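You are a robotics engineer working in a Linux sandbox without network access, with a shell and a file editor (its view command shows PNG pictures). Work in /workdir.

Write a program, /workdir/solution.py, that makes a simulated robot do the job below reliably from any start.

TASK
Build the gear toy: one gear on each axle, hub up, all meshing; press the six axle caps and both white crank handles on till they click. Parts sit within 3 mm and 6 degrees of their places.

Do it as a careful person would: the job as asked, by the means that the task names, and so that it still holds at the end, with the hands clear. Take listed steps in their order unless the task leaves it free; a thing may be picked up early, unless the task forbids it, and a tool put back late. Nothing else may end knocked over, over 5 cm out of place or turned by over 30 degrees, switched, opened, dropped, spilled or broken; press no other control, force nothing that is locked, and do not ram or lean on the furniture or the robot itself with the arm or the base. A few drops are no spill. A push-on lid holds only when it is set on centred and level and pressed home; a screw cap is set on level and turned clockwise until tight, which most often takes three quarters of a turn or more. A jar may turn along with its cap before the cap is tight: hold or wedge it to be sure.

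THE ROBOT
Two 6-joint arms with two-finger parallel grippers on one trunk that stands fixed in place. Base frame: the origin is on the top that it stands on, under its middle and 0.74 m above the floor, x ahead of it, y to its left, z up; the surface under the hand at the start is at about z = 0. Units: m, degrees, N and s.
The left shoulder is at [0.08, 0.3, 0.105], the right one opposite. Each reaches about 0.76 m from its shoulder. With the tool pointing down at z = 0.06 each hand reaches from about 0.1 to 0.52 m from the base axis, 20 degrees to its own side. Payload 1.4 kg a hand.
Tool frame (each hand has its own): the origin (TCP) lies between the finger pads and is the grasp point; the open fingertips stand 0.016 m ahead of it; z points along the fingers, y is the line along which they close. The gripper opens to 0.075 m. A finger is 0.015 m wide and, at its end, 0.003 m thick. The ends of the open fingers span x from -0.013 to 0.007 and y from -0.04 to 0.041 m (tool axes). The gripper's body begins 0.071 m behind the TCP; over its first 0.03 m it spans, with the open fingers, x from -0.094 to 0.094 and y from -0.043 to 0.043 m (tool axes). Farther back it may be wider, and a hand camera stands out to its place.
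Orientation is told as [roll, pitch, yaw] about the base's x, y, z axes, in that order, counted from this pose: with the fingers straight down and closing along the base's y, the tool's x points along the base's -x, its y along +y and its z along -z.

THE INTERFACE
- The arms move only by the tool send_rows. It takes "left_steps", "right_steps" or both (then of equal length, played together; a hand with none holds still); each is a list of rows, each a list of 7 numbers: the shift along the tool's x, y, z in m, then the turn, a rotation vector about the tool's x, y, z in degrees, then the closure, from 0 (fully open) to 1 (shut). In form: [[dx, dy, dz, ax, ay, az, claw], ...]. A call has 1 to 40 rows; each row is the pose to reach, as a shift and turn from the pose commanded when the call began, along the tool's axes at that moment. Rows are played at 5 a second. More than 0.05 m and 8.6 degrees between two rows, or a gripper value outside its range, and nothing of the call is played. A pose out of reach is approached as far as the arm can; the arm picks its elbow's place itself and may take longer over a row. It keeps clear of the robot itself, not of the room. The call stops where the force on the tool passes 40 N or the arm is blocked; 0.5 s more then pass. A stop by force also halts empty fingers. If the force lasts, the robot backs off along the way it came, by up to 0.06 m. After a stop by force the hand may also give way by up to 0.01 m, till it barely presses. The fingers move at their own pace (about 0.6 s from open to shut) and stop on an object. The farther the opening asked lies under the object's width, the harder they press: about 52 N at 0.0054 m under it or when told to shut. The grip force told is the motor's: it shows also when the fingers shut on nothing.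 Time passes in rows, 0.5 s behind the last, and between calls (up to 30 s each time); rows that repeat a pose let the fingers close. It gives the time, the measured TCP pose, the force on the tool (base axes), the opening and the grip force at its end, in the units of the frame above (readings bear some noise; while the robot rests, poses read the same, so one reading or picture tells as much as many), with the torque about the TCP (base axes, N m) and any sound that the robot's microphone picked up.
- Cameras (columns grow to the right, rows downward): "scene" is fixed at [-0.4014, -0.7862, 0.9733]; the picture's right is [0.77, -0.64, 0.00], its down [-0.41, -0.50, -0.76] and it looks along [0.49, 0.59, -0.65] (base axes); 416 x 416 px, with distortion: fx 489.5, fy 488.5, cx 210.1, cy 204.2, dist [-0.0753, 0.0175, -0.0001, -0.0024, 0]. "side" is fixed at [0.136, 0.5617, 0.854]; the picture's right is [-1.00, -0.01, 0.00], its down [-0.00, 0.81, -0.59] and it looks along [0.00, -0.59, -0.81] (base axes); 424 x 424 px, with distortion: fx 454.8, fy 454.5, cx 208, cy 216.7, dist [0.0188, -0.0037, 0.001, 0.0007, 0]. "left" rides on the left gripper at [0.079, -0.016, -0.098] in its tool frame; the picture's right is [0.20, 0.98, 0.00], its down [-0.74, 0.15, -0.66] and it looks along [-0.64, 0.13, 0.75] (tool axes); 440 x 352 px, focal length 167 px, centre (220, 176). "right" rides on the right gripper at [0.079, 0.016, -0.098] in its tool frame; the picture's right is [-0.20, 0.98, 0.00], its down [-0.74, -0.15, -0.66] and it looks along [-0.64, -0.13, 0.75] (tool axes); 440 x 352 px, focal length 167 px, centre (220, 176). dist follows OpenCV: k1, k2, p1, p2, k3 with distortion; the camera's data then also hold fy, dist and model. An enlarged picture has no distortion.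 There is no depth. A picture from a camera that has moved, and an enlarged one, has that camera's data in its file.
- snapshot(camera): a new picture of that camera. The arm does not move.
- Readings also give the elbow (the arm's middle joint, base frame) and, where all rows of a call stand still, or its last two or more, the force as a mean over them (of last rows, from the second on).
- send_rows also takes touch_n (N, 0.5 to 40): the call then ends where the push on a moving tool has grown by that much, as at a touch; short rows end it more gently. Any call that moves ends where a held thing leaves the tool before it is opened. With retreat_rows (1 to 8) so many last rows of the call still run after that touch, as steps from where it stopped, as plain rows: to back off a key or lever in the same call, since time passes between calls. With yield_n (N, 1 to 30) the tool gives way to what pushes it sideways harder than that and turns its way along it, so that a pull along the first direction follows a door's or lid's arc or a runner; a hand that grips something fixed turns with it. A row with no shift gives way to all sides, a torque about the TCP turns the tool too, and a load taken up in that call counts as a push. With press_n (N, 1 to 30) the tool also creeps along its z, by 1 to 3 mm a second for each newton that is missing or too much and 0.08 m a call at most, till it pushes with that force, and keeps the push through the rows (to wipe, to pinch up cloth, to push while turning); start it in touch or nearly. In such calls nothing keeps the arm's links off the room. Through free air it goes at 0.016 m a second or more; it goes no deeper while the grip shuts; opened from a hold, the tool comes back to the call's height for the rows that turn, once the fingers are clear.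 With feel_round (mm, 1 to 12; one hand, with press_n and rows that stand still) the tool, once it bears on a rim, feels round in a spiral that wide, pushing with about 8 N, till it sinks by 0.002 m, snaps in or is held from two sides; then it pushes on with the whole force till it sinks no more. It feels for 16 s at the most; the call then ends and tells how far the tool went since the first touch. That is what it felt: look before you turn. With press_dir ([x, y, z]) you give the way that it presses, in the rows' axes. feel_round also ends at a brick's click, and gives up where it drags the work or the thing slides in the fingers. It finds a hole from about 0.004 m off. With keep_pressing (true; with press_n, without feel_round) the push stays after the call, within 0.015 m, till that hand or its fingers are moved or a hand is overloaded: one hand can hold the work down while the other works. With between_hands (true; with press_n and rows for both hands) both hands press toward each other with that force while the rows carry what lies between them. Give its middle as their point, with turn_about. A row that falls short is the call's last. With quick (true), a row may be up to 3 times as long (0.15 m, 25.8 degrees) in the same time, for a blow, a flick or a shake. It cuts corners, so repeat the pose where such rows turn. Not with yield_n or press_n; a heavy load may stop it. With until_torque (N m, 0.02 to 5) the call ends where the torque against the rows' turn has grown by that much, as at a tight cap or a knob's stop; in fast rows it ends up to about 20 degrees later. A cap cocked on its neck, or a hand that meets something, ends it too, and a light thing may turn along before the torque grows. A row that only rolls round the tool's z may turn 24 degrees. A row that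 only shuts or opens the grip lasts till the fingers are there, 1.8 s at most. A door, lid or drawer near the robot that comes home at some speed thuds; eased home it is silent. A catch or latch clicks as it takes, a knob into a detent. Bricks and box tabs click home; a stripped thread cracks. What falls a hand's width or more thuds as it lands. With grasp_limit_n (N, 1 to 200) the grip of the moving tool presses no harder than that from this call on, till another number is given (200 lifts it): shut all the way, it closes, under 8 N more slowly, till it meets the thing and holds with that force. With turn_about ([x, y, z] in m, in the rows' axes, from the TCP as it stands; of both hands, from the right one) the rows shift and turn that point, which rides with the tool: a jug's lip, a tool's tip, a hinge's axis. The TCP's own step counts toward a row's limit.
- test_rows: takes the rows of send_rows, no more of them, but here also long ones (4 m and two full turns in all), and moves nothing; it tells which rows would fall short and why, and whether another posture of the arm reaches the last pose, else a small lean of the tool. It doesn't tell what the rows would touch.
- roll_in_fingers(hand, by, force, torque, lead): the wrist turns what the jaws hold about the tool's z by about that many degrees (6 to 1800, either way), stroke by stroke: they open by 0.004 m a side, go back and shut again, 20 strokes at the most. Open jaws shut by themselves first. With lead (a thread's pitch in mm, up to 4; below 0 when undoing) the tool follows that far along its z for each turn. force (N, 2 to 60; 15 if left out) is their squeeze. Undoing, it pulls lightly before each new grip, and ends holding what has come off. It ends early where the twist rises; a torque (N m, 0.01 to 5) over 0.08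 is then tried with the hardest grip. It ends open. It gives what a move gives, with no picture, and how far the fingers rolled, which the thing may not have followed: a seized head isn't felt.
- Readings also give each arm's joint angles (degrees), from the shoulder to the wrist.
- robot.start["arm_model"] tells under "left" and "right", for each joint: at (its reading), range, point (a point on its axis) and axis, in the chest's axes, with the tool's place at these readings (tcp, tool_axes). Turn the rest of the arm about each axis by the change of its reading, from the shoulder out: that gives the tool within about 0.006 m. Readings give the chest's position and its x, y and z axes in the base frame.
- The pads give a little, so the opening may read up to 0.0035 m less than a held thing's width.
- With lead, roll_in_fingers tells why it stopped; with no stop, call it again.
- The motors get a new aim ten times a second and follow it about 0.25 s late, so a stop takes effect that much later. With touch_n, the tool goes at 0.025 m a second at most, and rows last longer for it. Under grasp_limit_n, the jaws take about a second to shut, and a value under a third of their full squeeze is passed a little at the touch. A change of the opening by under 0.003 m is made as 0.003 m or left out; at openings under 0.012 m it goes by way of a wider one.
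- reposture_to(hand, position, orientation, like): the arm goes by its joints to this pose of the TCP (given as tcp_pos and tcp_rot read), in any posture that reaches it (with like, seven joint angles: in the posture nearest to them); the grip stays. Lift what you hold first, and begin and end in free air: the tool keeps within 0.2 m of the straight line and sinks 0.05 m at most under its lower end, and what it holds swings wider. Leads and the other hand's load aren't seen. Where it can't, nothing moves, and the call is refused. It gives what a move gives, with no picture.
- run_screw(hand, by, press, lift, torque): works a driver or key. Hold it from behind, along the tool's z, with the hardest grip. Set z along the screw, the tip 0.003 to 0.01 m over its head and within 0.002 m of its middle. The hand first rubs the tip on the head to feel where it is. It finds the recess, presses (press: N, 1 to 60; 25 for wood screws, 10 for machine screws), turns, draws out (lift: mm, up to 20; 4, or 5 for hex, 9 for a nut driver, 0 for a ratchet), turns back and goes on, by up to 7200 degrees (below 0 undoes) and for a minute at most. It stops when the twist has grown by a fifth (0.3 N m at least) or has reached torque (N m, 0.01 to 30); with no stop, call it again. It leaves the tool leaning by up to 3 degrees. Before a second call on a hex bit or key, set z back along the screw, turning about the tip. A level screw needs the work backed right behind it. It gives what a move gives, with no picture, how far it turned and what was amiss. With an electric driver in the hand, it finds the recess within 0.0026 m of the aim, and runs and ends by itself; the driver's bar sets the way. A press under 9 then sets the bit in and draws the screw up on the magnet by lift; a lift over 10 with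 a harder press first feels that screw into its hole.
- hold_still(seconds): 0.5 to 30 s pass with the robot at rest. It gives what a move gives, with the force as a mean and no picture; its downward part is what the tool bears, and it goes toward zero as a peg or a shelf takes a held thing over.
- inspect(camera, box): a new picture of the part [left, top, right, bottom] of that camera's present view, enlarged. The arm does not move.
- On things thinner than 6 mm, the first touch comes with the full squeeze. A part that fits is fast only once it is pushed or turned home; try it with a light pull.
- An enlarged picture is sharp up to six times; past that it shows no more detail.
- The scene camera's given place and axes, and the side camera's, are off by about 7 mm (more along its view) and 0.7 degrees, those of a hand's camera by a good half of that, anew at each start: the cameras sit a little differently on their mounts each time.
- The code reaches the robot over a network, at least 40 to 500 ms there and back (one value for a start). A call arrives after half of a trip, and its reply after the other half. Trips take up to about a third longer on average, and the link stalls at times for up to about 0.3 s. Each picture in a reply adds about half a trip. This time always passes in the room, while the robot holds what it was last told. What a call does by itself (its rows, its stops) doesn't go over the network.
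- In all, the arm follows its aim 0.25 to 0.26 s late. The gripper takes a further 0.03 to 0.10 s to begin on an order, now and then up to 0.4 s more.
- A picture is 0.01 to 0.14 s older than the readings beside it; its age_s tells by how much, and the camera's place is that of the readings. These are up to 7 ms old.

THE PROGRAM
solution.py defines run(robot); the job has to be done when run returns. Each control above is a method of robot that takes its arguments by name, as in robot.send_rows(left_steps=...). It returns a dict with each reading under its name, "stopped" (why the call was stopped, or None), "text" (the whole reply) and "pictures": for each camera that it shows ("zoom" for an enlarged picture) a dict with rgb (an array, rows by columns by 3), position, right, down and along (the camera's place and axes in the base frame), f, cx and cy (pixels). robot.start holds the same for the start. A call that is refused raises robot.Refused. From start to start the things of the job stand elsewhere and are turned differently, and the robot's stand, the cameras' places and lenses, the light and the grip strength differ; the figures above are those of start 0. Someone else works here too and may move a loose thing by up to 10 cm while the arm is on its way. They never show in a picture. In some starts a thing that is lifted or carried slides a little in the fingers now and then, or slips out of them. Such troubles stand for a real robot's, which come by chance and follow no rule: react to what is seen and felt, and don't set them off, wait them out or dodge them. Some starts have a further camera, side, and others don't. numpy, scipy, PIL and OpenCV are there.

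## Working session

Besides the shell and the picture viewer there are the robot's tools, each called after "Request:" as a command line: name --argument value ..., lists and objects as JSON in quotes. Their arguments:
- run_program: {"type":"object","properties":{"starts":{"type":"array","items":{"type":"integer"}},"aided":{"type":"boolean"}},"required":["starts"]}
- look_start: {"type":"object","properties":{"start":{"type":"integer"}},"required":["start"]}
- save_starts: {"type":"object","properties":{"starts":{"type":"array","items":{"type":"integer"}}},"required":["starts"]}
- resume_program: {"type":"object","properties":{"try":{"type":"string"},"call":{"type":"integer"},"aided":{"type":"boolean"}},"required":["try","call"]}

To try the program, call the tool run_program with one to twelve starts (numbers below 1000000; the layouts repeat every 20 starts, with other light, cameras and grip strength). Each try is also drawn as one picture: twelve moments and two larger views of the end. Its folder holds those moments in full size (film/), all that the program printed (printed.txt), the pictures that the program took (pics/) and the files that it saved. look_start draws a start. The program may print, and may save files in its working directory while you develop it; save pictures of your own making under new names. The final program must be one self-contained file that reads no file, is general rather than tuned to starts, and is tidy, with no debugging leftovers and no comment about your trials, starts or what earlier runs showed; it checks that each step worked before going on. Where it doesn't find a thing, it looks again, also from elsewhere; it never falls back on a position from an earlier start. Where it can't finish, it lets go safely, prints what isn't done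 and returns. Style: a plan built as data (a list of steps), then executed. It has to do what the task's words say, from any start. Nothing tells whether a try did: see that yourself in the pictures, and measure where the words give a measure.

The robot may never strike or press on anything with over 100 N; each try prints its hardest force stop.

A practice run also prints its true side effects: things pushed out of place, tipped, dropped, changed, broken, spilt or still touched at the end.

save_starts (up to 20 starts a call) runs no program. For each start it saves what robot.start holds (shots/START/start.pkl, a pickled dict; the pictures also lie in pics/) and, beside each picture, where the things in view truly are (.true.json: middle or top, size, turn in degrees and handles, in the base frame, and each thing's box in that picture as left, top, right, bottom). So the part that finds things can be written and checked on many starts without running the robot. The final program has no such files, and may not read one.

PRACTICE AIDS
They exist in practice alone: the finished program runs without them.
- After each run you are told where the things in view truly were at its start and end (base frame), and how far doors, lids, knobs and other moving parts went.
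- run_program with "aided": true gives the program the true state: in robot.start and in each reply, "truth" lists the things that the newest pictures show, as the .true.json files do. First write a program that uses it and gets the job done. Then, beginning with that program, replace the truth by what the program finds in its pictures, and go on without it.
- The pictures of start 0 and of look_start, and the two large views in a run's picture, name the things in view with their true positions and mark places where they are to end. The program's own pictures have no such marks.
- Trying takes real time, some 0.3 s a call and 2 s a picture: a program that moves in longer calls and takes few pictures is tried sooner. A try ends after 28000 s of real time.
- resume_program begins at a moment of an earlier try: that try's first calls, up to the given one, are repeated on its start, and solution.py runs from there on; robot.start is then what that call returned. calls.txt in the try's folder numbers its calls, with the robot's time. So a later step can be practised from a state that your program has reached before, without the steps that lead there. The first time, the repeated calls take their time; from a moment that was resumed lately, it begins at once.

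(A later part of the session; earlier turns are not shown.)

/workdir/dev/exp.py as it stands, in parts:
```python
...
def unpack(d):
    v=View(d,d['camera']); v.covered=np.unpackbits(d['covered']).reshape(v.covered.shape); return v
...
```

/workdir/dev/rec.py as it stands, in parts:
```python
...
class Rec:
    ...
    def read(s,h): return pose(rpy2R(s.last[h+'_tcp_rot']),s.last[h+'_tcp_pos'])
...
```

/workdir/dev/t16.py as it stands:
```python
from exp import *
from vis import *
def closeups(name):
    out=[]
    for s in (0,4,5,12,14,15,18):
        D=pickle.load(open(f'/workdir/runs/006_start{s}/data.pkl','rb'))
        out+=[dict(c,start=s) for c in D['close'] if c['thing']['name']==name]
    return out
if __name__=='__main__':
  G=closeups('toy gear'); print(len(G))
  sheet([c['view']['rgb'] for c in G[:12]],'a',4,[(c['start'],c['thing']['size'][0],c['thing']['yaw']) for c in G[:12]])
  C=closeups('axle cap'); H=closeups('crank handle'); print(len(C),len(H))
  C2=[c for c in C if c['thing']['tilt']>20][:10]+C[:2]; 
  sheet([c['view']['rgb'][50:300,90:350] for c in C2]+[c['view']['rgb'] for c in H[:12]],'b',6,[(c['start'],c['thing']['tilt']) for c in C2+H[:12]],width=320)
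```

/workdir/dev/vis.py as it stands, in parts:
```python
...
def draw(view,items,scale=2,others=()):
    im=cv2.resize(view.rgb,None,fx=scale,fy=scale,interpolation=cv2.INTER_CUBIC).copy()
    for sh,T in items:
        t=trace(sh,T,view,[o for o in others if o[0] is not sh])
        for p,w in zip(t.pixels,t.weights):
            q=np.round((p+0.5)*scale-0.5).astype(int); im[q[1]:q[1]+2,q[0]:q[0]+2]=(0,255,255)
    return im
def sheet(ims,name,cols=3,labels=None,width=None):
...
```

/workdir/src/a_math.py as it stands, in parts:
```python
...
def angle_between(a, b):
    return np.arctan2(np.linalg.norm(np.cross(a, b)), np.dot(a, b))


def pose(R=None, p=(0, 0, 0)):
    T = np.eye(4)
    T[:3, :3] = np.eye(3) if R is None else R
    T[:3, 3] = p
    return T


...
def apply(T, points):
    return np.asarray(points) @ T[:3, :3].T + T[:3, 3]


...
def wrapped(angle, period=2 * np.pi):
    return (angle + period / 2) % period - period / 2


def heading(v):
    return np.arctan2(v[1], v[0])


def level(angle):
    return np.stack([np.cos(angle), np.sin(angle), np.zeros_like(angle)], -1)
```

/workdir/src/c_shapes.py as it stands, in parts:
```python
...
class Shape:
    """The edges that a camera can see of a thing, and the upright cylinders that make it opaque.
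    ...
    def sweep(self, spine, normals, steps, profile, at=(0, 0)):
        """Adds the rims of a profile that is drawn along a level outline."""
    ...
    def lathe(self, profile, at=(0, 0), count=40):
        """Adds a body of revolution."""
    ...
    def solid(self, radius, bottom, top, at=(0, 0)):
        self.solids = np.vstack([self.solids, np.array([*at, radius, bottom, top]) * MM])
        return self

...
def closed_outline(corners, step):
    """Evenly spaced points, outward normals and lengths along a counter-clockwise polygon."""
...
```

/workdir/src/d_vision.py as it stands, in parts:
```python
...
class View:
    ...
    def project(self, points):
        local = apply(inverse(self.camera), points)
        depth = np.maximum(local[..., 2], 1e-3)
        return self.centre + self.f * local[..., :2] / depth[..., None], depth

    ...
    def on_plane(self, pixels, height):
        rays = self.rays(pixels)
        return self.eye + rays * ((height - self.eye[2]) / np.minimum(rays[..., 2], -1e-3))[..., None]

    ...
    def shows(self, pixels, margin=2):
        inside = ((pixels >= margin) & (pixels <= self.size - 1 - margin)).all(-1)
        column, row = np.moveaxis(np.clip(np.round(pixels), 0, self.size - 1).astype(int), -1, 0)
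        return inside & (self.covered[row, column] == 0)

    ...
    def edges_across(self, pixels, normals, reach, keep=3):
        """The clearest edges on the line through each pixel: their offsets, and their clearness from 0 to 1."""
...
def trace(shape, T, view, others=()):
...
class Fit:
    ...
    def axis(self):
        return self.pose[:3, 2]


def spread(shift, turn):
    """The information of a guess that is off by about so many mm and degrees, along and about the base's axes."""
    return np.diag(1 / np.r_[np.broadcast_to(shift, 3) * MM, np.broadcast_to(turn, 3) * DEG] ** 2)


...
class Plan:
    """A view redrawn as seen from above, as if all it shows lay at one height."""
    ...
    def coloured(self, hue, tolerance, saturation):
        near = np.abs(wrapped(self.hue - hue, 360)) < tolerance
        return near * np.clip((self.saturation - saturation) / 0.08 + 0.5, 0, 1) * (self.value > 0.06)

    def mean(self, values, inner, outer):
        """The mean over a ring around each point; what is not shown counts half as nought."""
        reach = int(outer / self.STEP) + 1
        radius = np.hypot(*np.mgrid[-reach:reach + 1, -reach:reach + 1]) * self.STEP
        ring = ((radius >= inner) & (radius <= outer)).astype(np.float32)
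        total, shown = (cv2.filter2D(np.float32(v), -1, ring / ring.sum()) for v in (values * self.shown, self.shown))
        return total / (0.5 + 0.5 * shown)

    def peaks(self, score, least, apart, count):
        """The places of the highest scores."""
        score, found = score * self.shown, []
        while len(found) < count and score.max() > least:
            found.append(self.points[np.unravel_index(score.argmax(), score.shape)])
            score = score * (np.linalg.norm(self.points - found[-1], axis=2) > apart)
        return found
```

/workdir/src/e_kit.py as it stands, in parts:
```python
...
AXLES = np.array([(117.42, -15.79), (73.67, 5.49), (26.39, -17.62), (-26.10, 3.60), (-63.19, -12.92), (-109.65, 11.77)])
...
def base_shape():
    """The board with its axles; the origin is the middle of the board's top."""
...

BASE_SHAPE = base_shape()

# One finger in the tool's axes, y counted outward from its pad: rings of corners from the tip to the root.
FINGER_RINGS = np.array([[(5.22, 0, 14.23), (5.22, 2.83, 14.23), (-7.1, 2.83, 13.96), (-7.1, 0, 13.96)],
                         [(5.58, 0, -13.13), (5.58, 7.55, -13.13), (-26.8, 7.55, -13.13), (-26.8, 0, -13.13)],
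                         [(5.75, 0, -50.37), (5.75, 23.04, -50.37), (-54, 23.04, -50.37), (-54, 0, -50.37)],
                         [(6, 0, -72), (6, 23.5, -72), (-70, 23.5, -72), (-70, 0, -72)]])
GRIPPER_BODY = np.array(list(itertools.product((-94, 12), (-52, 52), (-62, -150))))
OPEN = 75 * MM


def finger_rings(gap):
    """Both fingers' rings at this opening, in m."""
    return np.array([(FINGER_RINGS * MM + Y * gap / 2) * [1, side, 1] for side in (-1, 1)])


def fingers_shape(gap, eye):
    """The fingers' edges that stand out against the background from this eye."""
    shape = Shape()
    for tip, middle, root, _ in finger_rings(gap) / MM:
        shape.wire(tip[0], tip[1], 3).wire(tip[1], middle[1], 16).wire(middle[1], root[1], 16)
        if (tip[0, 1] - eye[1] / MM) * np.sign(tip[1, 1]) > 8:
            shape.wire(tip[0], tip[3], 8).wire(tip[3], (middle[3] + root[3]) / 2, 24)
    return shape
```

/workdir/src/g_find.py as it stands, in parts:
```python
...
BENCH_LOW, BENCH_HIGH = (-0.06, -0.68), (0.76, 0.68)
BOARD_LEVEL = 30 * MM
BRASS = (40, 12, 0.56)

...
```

View /workdir/view/a.png

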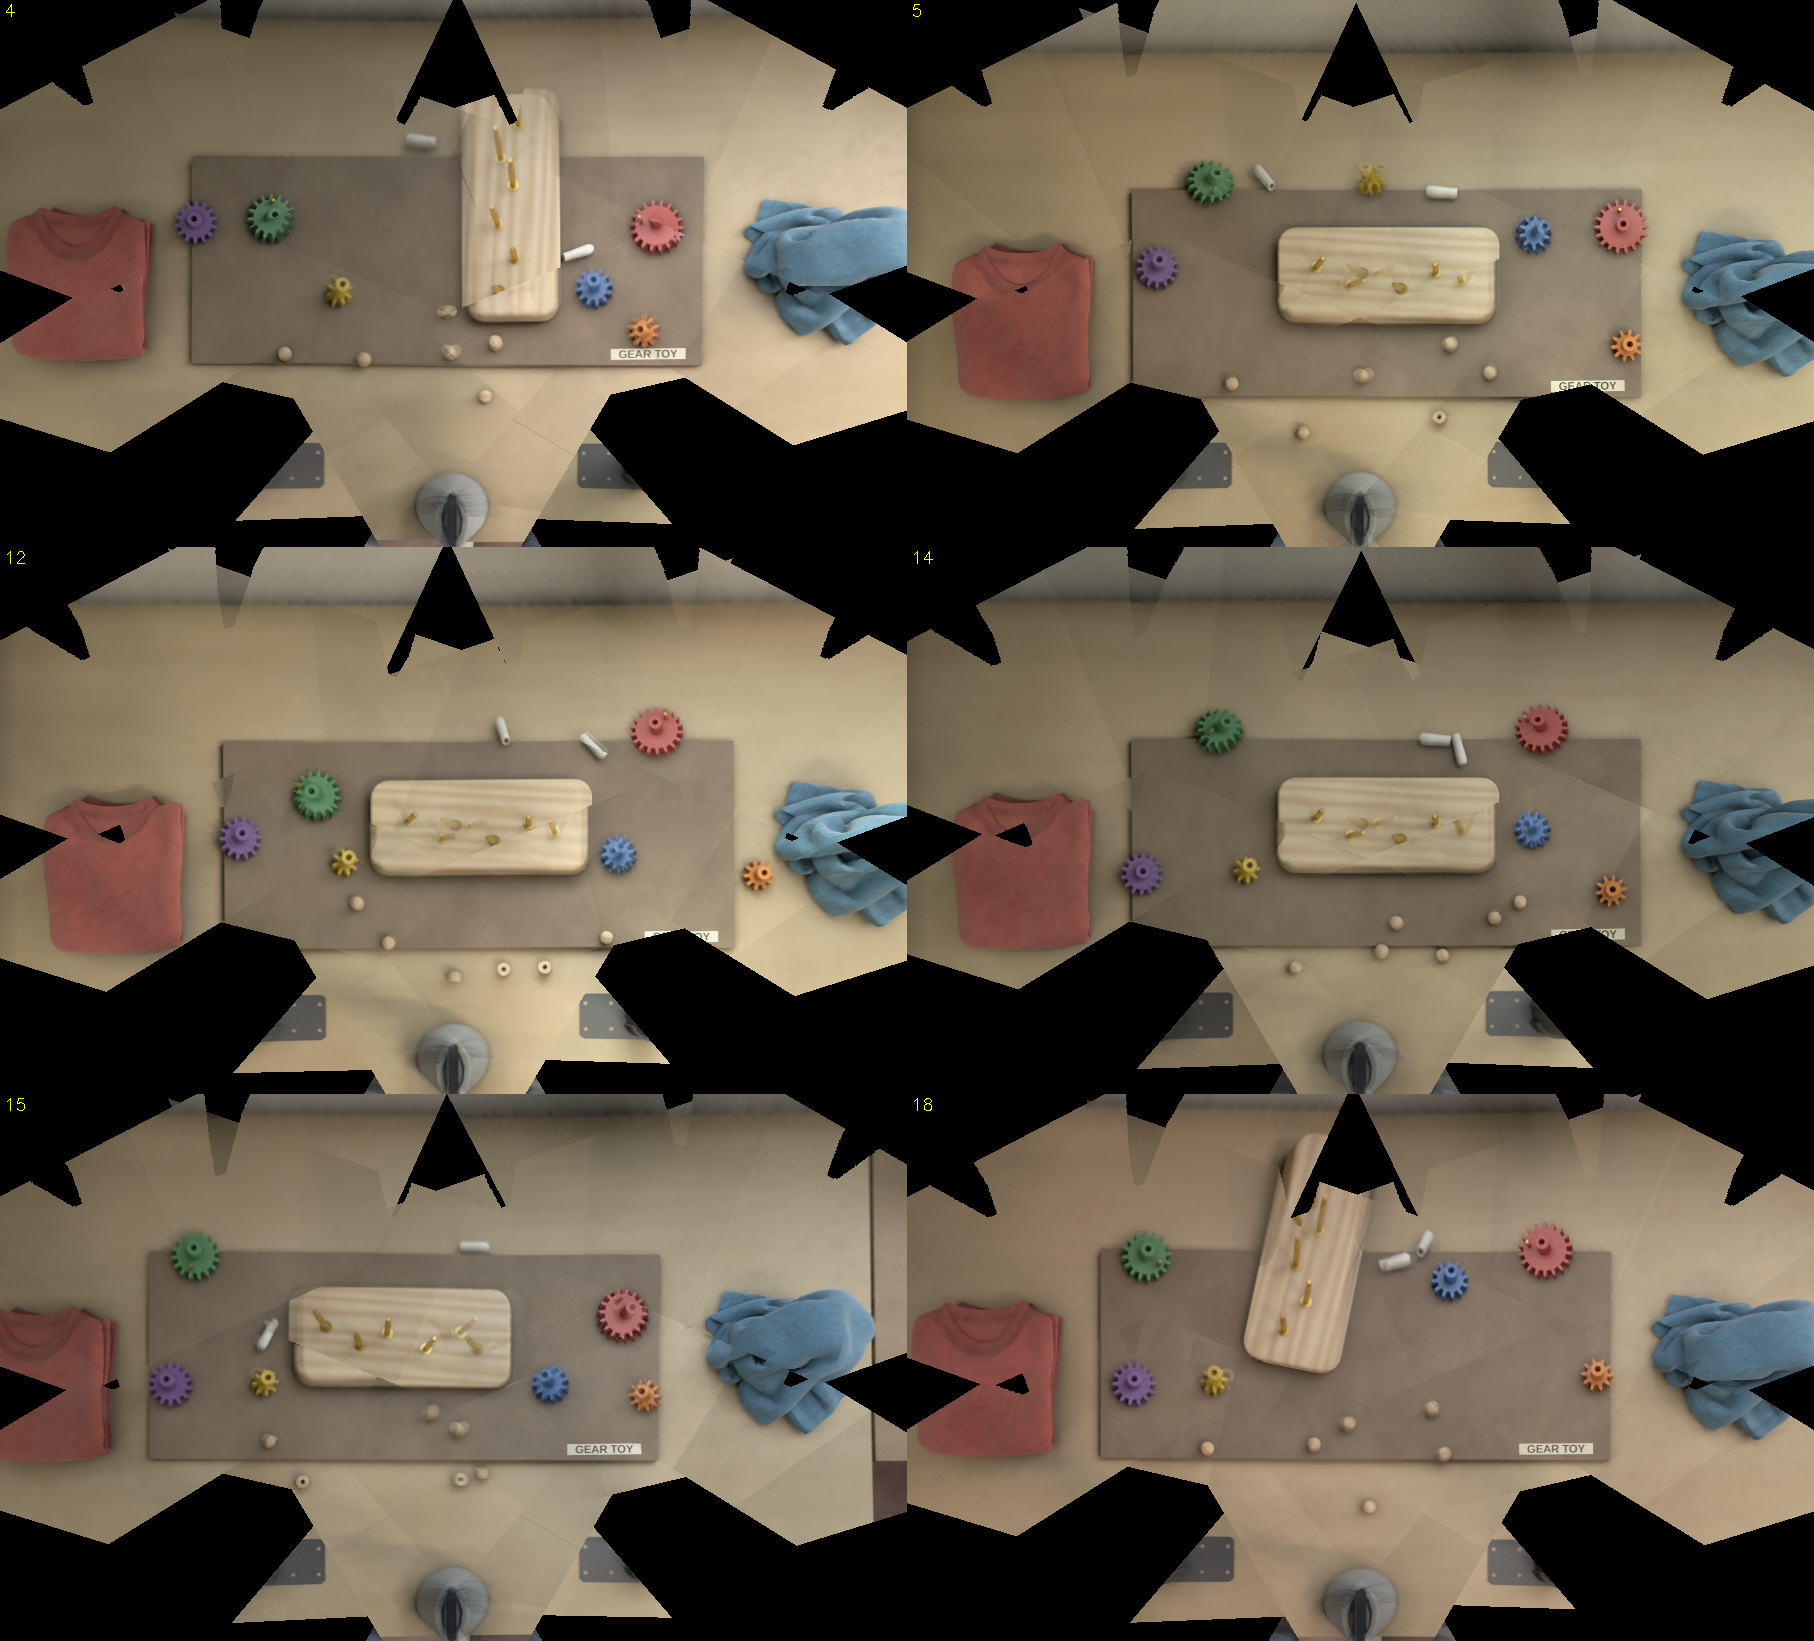

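```bash
cd /workdir; python - <<'E'
s=open('src/e_kit.py').read()
s=s.replace('''BASE_SHAPE = base_shape()
''','''BASE_SHAPE = base_shape()
MAT_SIZE = (312, 766)
MAT_TOP = 9 * MM
BOARD_LEVEL = 30 * MM

DISC_TOP, HUB_RADIUS, HUB_TOP = 11.5, 9.5, 25.75
PIN_AT, PIN_RADIUS, PIN_TOP = (21.75, 0), 2.67, 21.7
PIN_PROFILE = [(3.7, DISC_TOP, 0), (PIN_RADIUS, DISC_TOP, 1), (PIN_RADIUS, 19.8, 0), (1.86, PIN_TOP, 0.7), (0, PIN_TOP, 0)]
PIN_SHAPE = Shape().lathe(PIN_PROFILE, PIN_AT, 16)


@dataclass(eq=False)
class Kind:
    """A kind of part. Its origin is the middle of its underside, where its hole begins; z is its axis."""
    name: str
    shape: Shape
    bodies: list  # cylinders (x, y, radius, bottom, top) that enclose it
    width: float  # where the fingers take it
    grip: float  # the height of that place
    hue: float = None
    saturation: float = None
    teeth: int = 0
    crank: bool = False

    def __post_init__(self):
        self.bodies = np.array(self.bodies, float) * MM
        self.width, self.grip = self.width * MM, self.grip * MM
        self.radius, self.height = self.bodies[:, 2].max(), self.bodies[:, 4].max()
        self.size = np.hypot(2 * self.radius, self.height)
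        ring = level(np.arange(12) * np.pi / 6)
        self.outline = np.vstack([ring * r + [x, y, z] for x, y, r, *ends in self.bodies for z in ends])

    def middle(self, T):
        return apply(T, Z * self.height / 2)


def gear_kind(colour, teeth, hue, saturation, crank=False):
    pitch = 2 * teeth
    root, tip = pitch - 5.1, pitch + 3.25
    flank = [(root, 2.25), (pitch - 1.2, 2.42), (pitch + 1.1, 2.1), (tip, 0.83)]
    tooth = np.array([(r, -w, 0) for r, w in flank] + [(r, w, 0) for r, w in flank[::-1]])
    turns = [rot(Z * 2 * np.pi * k / teeth) for k in range(teeth)]
    corners = np.vstack([tooth @ R.T for R in turns])[:, :2]
    shape = Shape().sweep(*closed_outline(corners, 2.4), [(-1, 0, 0), (0, 0, 0), (0, DISC_TOP, 0.6), (-1, DISC_TOP, 0)])
    shape.solid(root, 0, DISC_TOP)
    for R, (inward, width) in itertools.product(turns, [(3.7, 2.1), (1.1, 2.1), (-1.3, 1.5)]):
        shape.solid(width, 0, DISC_TOP, R[:2, 0] * (pitch - inward))
    shape.lathe([(4.27, 6, 0), (4.27, 0, 1), (5, 0, 0)])
    shape.lathe([(HUB_RADIUS + 1, DISC_TOP, 0), (HUB_RADIUS, DISC_TOP, 0.2), (HUB_RADIUS, HUB_TOP - 0.35, 0),
                 (HUB_RADIUS - 0.35, HUB_TOP, 0.7), (4.27, HUB_TOP, 1), (4.27, 20, 0)])
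    bodies = [(0, 0, tip, 0, DISC_TOP), (0, 0, HUB_RADIUS, DISC_TOP, HUB_TOP)]
    if crank:
        shape.lathe(PIN_PROFILE, PIN_AT, 16)
        bodies.append((*PIN_AT, PIN_RADIUS, DISC_TOP, PIN_TOP))
    return Kind(f"{colour} gear", shape, bodies, 2 * HUB_RADIUS, 19, hue, saturation, teeth, crank)


GEARS = [gear_kind("red", 18, 3, 0.45, True), gear_kind("green", 16, 125, 0.25, True), gear_kind("purple", 14, 273, 0.22),
         gear_kind("blue", 12, 217, 0.3), gear_kind("orange", 10, 22, 0.55), gear_kind("yellow", 8, 45, 0.55)]
CAP = Kind("axle cap", Shape().lathe([(3.1, 6, 0), (3.1, 0.8, 0.8), (3.9, 0, 0.2), (9.3, 0, 0.3), (9.58, 0.3, 0.6),
                                      (9.58, 8.2, 0.5), (8.0, 12.2, 0.5), (4, 14, 0), (0, 14.2, 0)], count=48),
           [(0, 0, 9.6, 0, 8.2), (0, 0, 8.6, 8.2, 14.2)], 19.2, 4.5)
HANDLE = Kind("crank handle", Shape().lathe([(2.8, 6, 0), (2.8, 0.8, 0.8), (3.85, 0, 0.4), (5.8, 0, 0.7), (6.2, 0.44, 0),
                                             (6.29, 10, 0), (7.22, 39.45, 0), (4.02, 43.8, 0.5), (0, 43.8, 0)], count=32),
              [(0, 0, 6.4, 0, 14), (0, 0, 7.2, 14, 43.8)], 13.6, 24)


def gear_train():
    """The order of the gears along the axles in which each pair's pitch circles best match their spacing."""
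    spacings = np.linalg.norm(np.diff(AXLES, axis=0), axis=1)
    return min(itertools.permutations(GEARS),
               key=lambda train: sum(abs(2 * (a.teeth + b.teeth) - s) for a, b, s in zip(train, train[1:], spacings)))

''')
open('src/e_kit.py','w').write(s)
s=open('src/g_find.py').read()
s=s.replace("BOARD_LEVEL = 30 * MM\n","")
s+='''

def bench_plan(view, height):
    """The view from above, cut down to the part of the bench that it shows."""
    border = np.array(list(itertools.product(*(np.linspace(0, side, 5) for side in view.size))))
    seen = view.on_plane(border, height)[:, :2]
    low, high = np.maximum(seen.min(0), BENCH_LOW), np.minimum(seen.max(0), BENCH_HIGH)
    return Plan(view, height, low, np.maximum(high, low + 0.02))


def likely_places(kind, view):
    """Where the middle of such a part may be."""
    plan = bench_plan(view, MAT_TOP + (8 * MM if kind.teeth else 5 * MM))
    if kind.teeth:
        colour = plan.coloured(kind.hue, 11 if kind.hue < 60 else 35, kind.saturation)
        score = plan.mean(colour, 0, 0.7 * kind.radius) - plan.mean(colour, 1.25 * kind.radius, 1.6 * kind.radius)
        return plan.peaks(score, 0.4, kind.radius, 3)
    if kind is HANDLE:
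        white = np.clip((0.27 - plan.saturation) / 0.08, 0, 1)
        return plan.peaks(plan.mean(white, 0, 9 * MM) - 1.5 * plan.mean(white, 30 * MM, 40 * MM), 0.3, 0.022, 5)
    tones = cv2.GaussianBlur(np.log(plan.rgb + 0.03) @ OPPONENT_COLOURS.T, (0, 0), 6.5 * MM / plan.STEP)
    xx, yy, xy = (cv2.Sobel(tones, -1, dx, dy) for dx, dy in ((2, 0), (0, 2), (1, 1)))
    blob = np.sqrt(np.maximum(xx * yy - xy ** 2, 0) @ [1, 4, 4]) * (xx + yy < 0.01)[..., 0]
    wood = plan.mean(plan.coloured(36, 16, 0.17) * (plan.saturation < 0.6), 0, 7 * MM) > 0.6
    return plan.peaks(blob * wood, 0.004, 0.016, 12)


def resting_turns(kind):
    """The ways in which such a part may lie."""
    def around(tilt, count):
        return [rot(Z * 2 * np.pi * k / count) @ rot(Y * tilt * DEG) for k in range(count)]

    if kind.teeth:
        return [rot(Z * 2 * np.pi * k / 3 / kind.teeth) for k in range(3)]
    if kind is HANDLE:
        return around(0, 1) + around(90, 14)
    return around(0, 1) + around(180, 1) + around(35, 5) + around(100, 9)


def merit(found):
    """Edges that agree count for a fit, edges that the picture lacks against it."""
    return found.support * (1 - 0.4 / max(found.share, 0.01))


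def reaches_for(view, point, error):
    """Search widths in pixels that narrow down from an error in m."""
    widest = np.clip(error * view.f / np.linalg.norm(point - view.eye), 4, 40)
    return np.geomspace(widest, 3, 2 + int(np.log(widest / 3) / 0.5))


def recognise(kind, view, point, others=(), error=5 * MM):
    """The best pose for such a part with its middle near the point."""
    reaches, doubt, fits = reaches_for(view, point, error), spread((8, 8, 5), (20, 20, 25)), []
    for R in resting_turns(kind):
        fits.append(fit(kind.shape, pose(R, point - R[:, 2] * kind.height / 2), [view], doubt, reaches, others))
    best = max(fits, key=merit)
    if kind.crank:
        best.pose = with_pin_found(kind, best.pose, view)
    return fit(kind.shape, best.pose, [view], doubt, (5, 4, 3), others)


def with_pin_found(kind, T, view):
    """The gear's pose, turned by whole teeth until its crank pin is where the picture shows it."""
    def evidence(turned_pose):
        seen = trace(PIN_SHAPE, turned_pose, view, [(HUB_SHAPE, turned_pose)])
        if not len(seen.index):
            return 0.0
        offsets, clear = view.edges_across(seen.pixels, seen.normals, 3)
        return ((clear * np.exp(-0.5 * (offsets / 1.5) ** 2)).max(1) - 0.35) @ seen.weights

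    return max((T @ pose(rot(Z * 2 * np.pi * k / kind.teeth)) for k in range(kind.teeth)), key=evidence)
'''
open('src/g_find.py','w').write(s)
s=open('src/e_kit.py').read()
s=s.replace("PIN_SHAPE = Shape().lathe(PIN_PROFILE, PIN_AT, 16)\n","PIN_SHAPE = Shape().lathe(PIN_PROFILE, PIN_AT, 16)\nHUB_SHAPE = Shape().solid(HUB_RADIUS, DISC_TOP, HUB_TOP)\n")
open('src/e_kit.py','w').write(s)
E
cd dev; cat > t20.py <<'E'
from t16 import *
def kind_of(t): return CAP if t['name']=='axle cap' else HANDLE if t['name']=='crank handle' else [k for k in GEARS if k.teeth==round((t['size'][0]*1000-6)/4)][0] if t['name']=='toy gear' else None
if __name__=='__main__':
  print([k.name for k in gear_train()])
  for name in ('toy gear','axle cap','crank handle'):
    out=[];bad=[];t0=time.time(); rng=np.random.default_rng(0)
    for c in closeups(name):
        t=c['thing']; k=kind_of(t); v=unpack(c['view']); P=likely_places(k,v); p=min(P,key=lambda p:np.linalg.norm(p-t['centre']),default=None)
        if p is None: out.append('none'); bad.append(v.rgb); continue
        F=recognise(k,v,p); e=(k.middle(F.pose)-t['centre'])*1000; dt=angle_between(F.axis,Z)/DEG-t['tilt']; dy=wrapped(heading(F.pose[:3,0])/DEG-t['yaw'],360) if k.crank else 0
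        b=np.abs(e).max()>9 or abs(dt)>6 or abs(dy)>6 or F.share<.5
        out.append('%.2f'%F.share+('!(%d %d %d)'%(np.abs(e).max(),dt,dy) if b else ''))
        if b:
            im=draw(v,[(k.shape,F.pose)],1); cv2.circle(im,tuple(v.project(p)[0].astype(int)),3,(255,0,0),-1); bad.append(im)
    print(name,*out,'%.2f s each'%((time.time()-t0)/len(out)))
    if name=='toy gear': B=[]
    B+=bad
  sheet(B[:16],'a',4)
E
python t20.py
```

```text
['purple gear', 'orange gear', 'green gear', 'blue gear', 'yellow gear', 'red gear']
toy gear 0.70 0.23!(6 10 -5) 0.19!(2 4 119) 0.25!(8 12 0) 0.18!(7 5 -2) 0.13!(8 4 14) 0.26!(5 12 0) 0.76 0.70 0.19!(1 4 0) 0.18!(9 1 -1) 0.20!(1 2 -3) 0.74 0.21!(1 1 0) 0.14!(8 3 -11) 0.14!(12 3 -76) 0.70 0.81 0.17!(7 5 0) 0.24!(5 -3 -154) 0.16!(5 -9 37) 0.78 0.78 0.20!(8 1 0) 0.81 0.13!(7 -14 0) 0.21!(7 10 0) 0.84 0.21!(2 14 0) 0.72 0.19!(12 2 0) 0.19!(11 3 -15) 0.77 0.14!(11 -3 2) 0.16!(10 -4 30) 0.76 0.76 0.69 0.13!(6 -1 57) 0.13!(12 -2 -113) 0.73 0.19!(5 -4 -15) 0.19!(9 -1 -19) 0.71 0.84 0.77 0.70 0.15!(5 4 -147) 0.20!(7 1 0) 0.19!(9 3 0) 0.17!(6 6 -12) 0.14!(4 3 41) 0.24!(9 12 0) 0.81 0.18!(6 9 0) none none 0.73 0.19!(1 4 2) 0.75 0.20!(5 3 -60) 0.72 0.81 0.22!(4 14 0) 0.83 0.05 s each
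axle cap 0.73 0.36!(6 0 0) 0.80 0.83 0.78 0.33!(15 37 0) 0.84 0.27!(9 83 0) 0.46!(4 1 0) 0.15!(30 45 0) 0.85 0.30!(4 40 0) 0.72 0.47!(5 -54 0) 0.83 0.85 0.87 0.77 0.82 0.79 0.48!(5 -50 0) 0.15!(10 -92 0) 0.62 0.83 0.58 0.76 0.70 0.82 0.85 0.85 0.83 0.78 0.36!(4 38 0) 0.49!(6 -7 0) 0.56 0.11!(7 -154 0) 0.31!(20 -147 0) 0.85 0.30!(12 43 0) 0.81 0.82 0.24!(10 38 0) 0.81 0.25!(12 34 0) 0.85 0.69 0.37!(10 23 0) 0.88 0.86 0.12 s each
crank handle 0.30!(10 10 0) 0.31!(7 9 0) 0.87 0.84 0.39!(16 25 0) 0.89 0.51!(4 -12 0) 0.84 0.37!(8 2 0) 0.80 0.80 0.86 0.89 0.85 0.85 0.48!(7 3 0) 0.55 0.90 0.90 0.64 0.90 0.26!(9 -15 0) 0.11 s each
```

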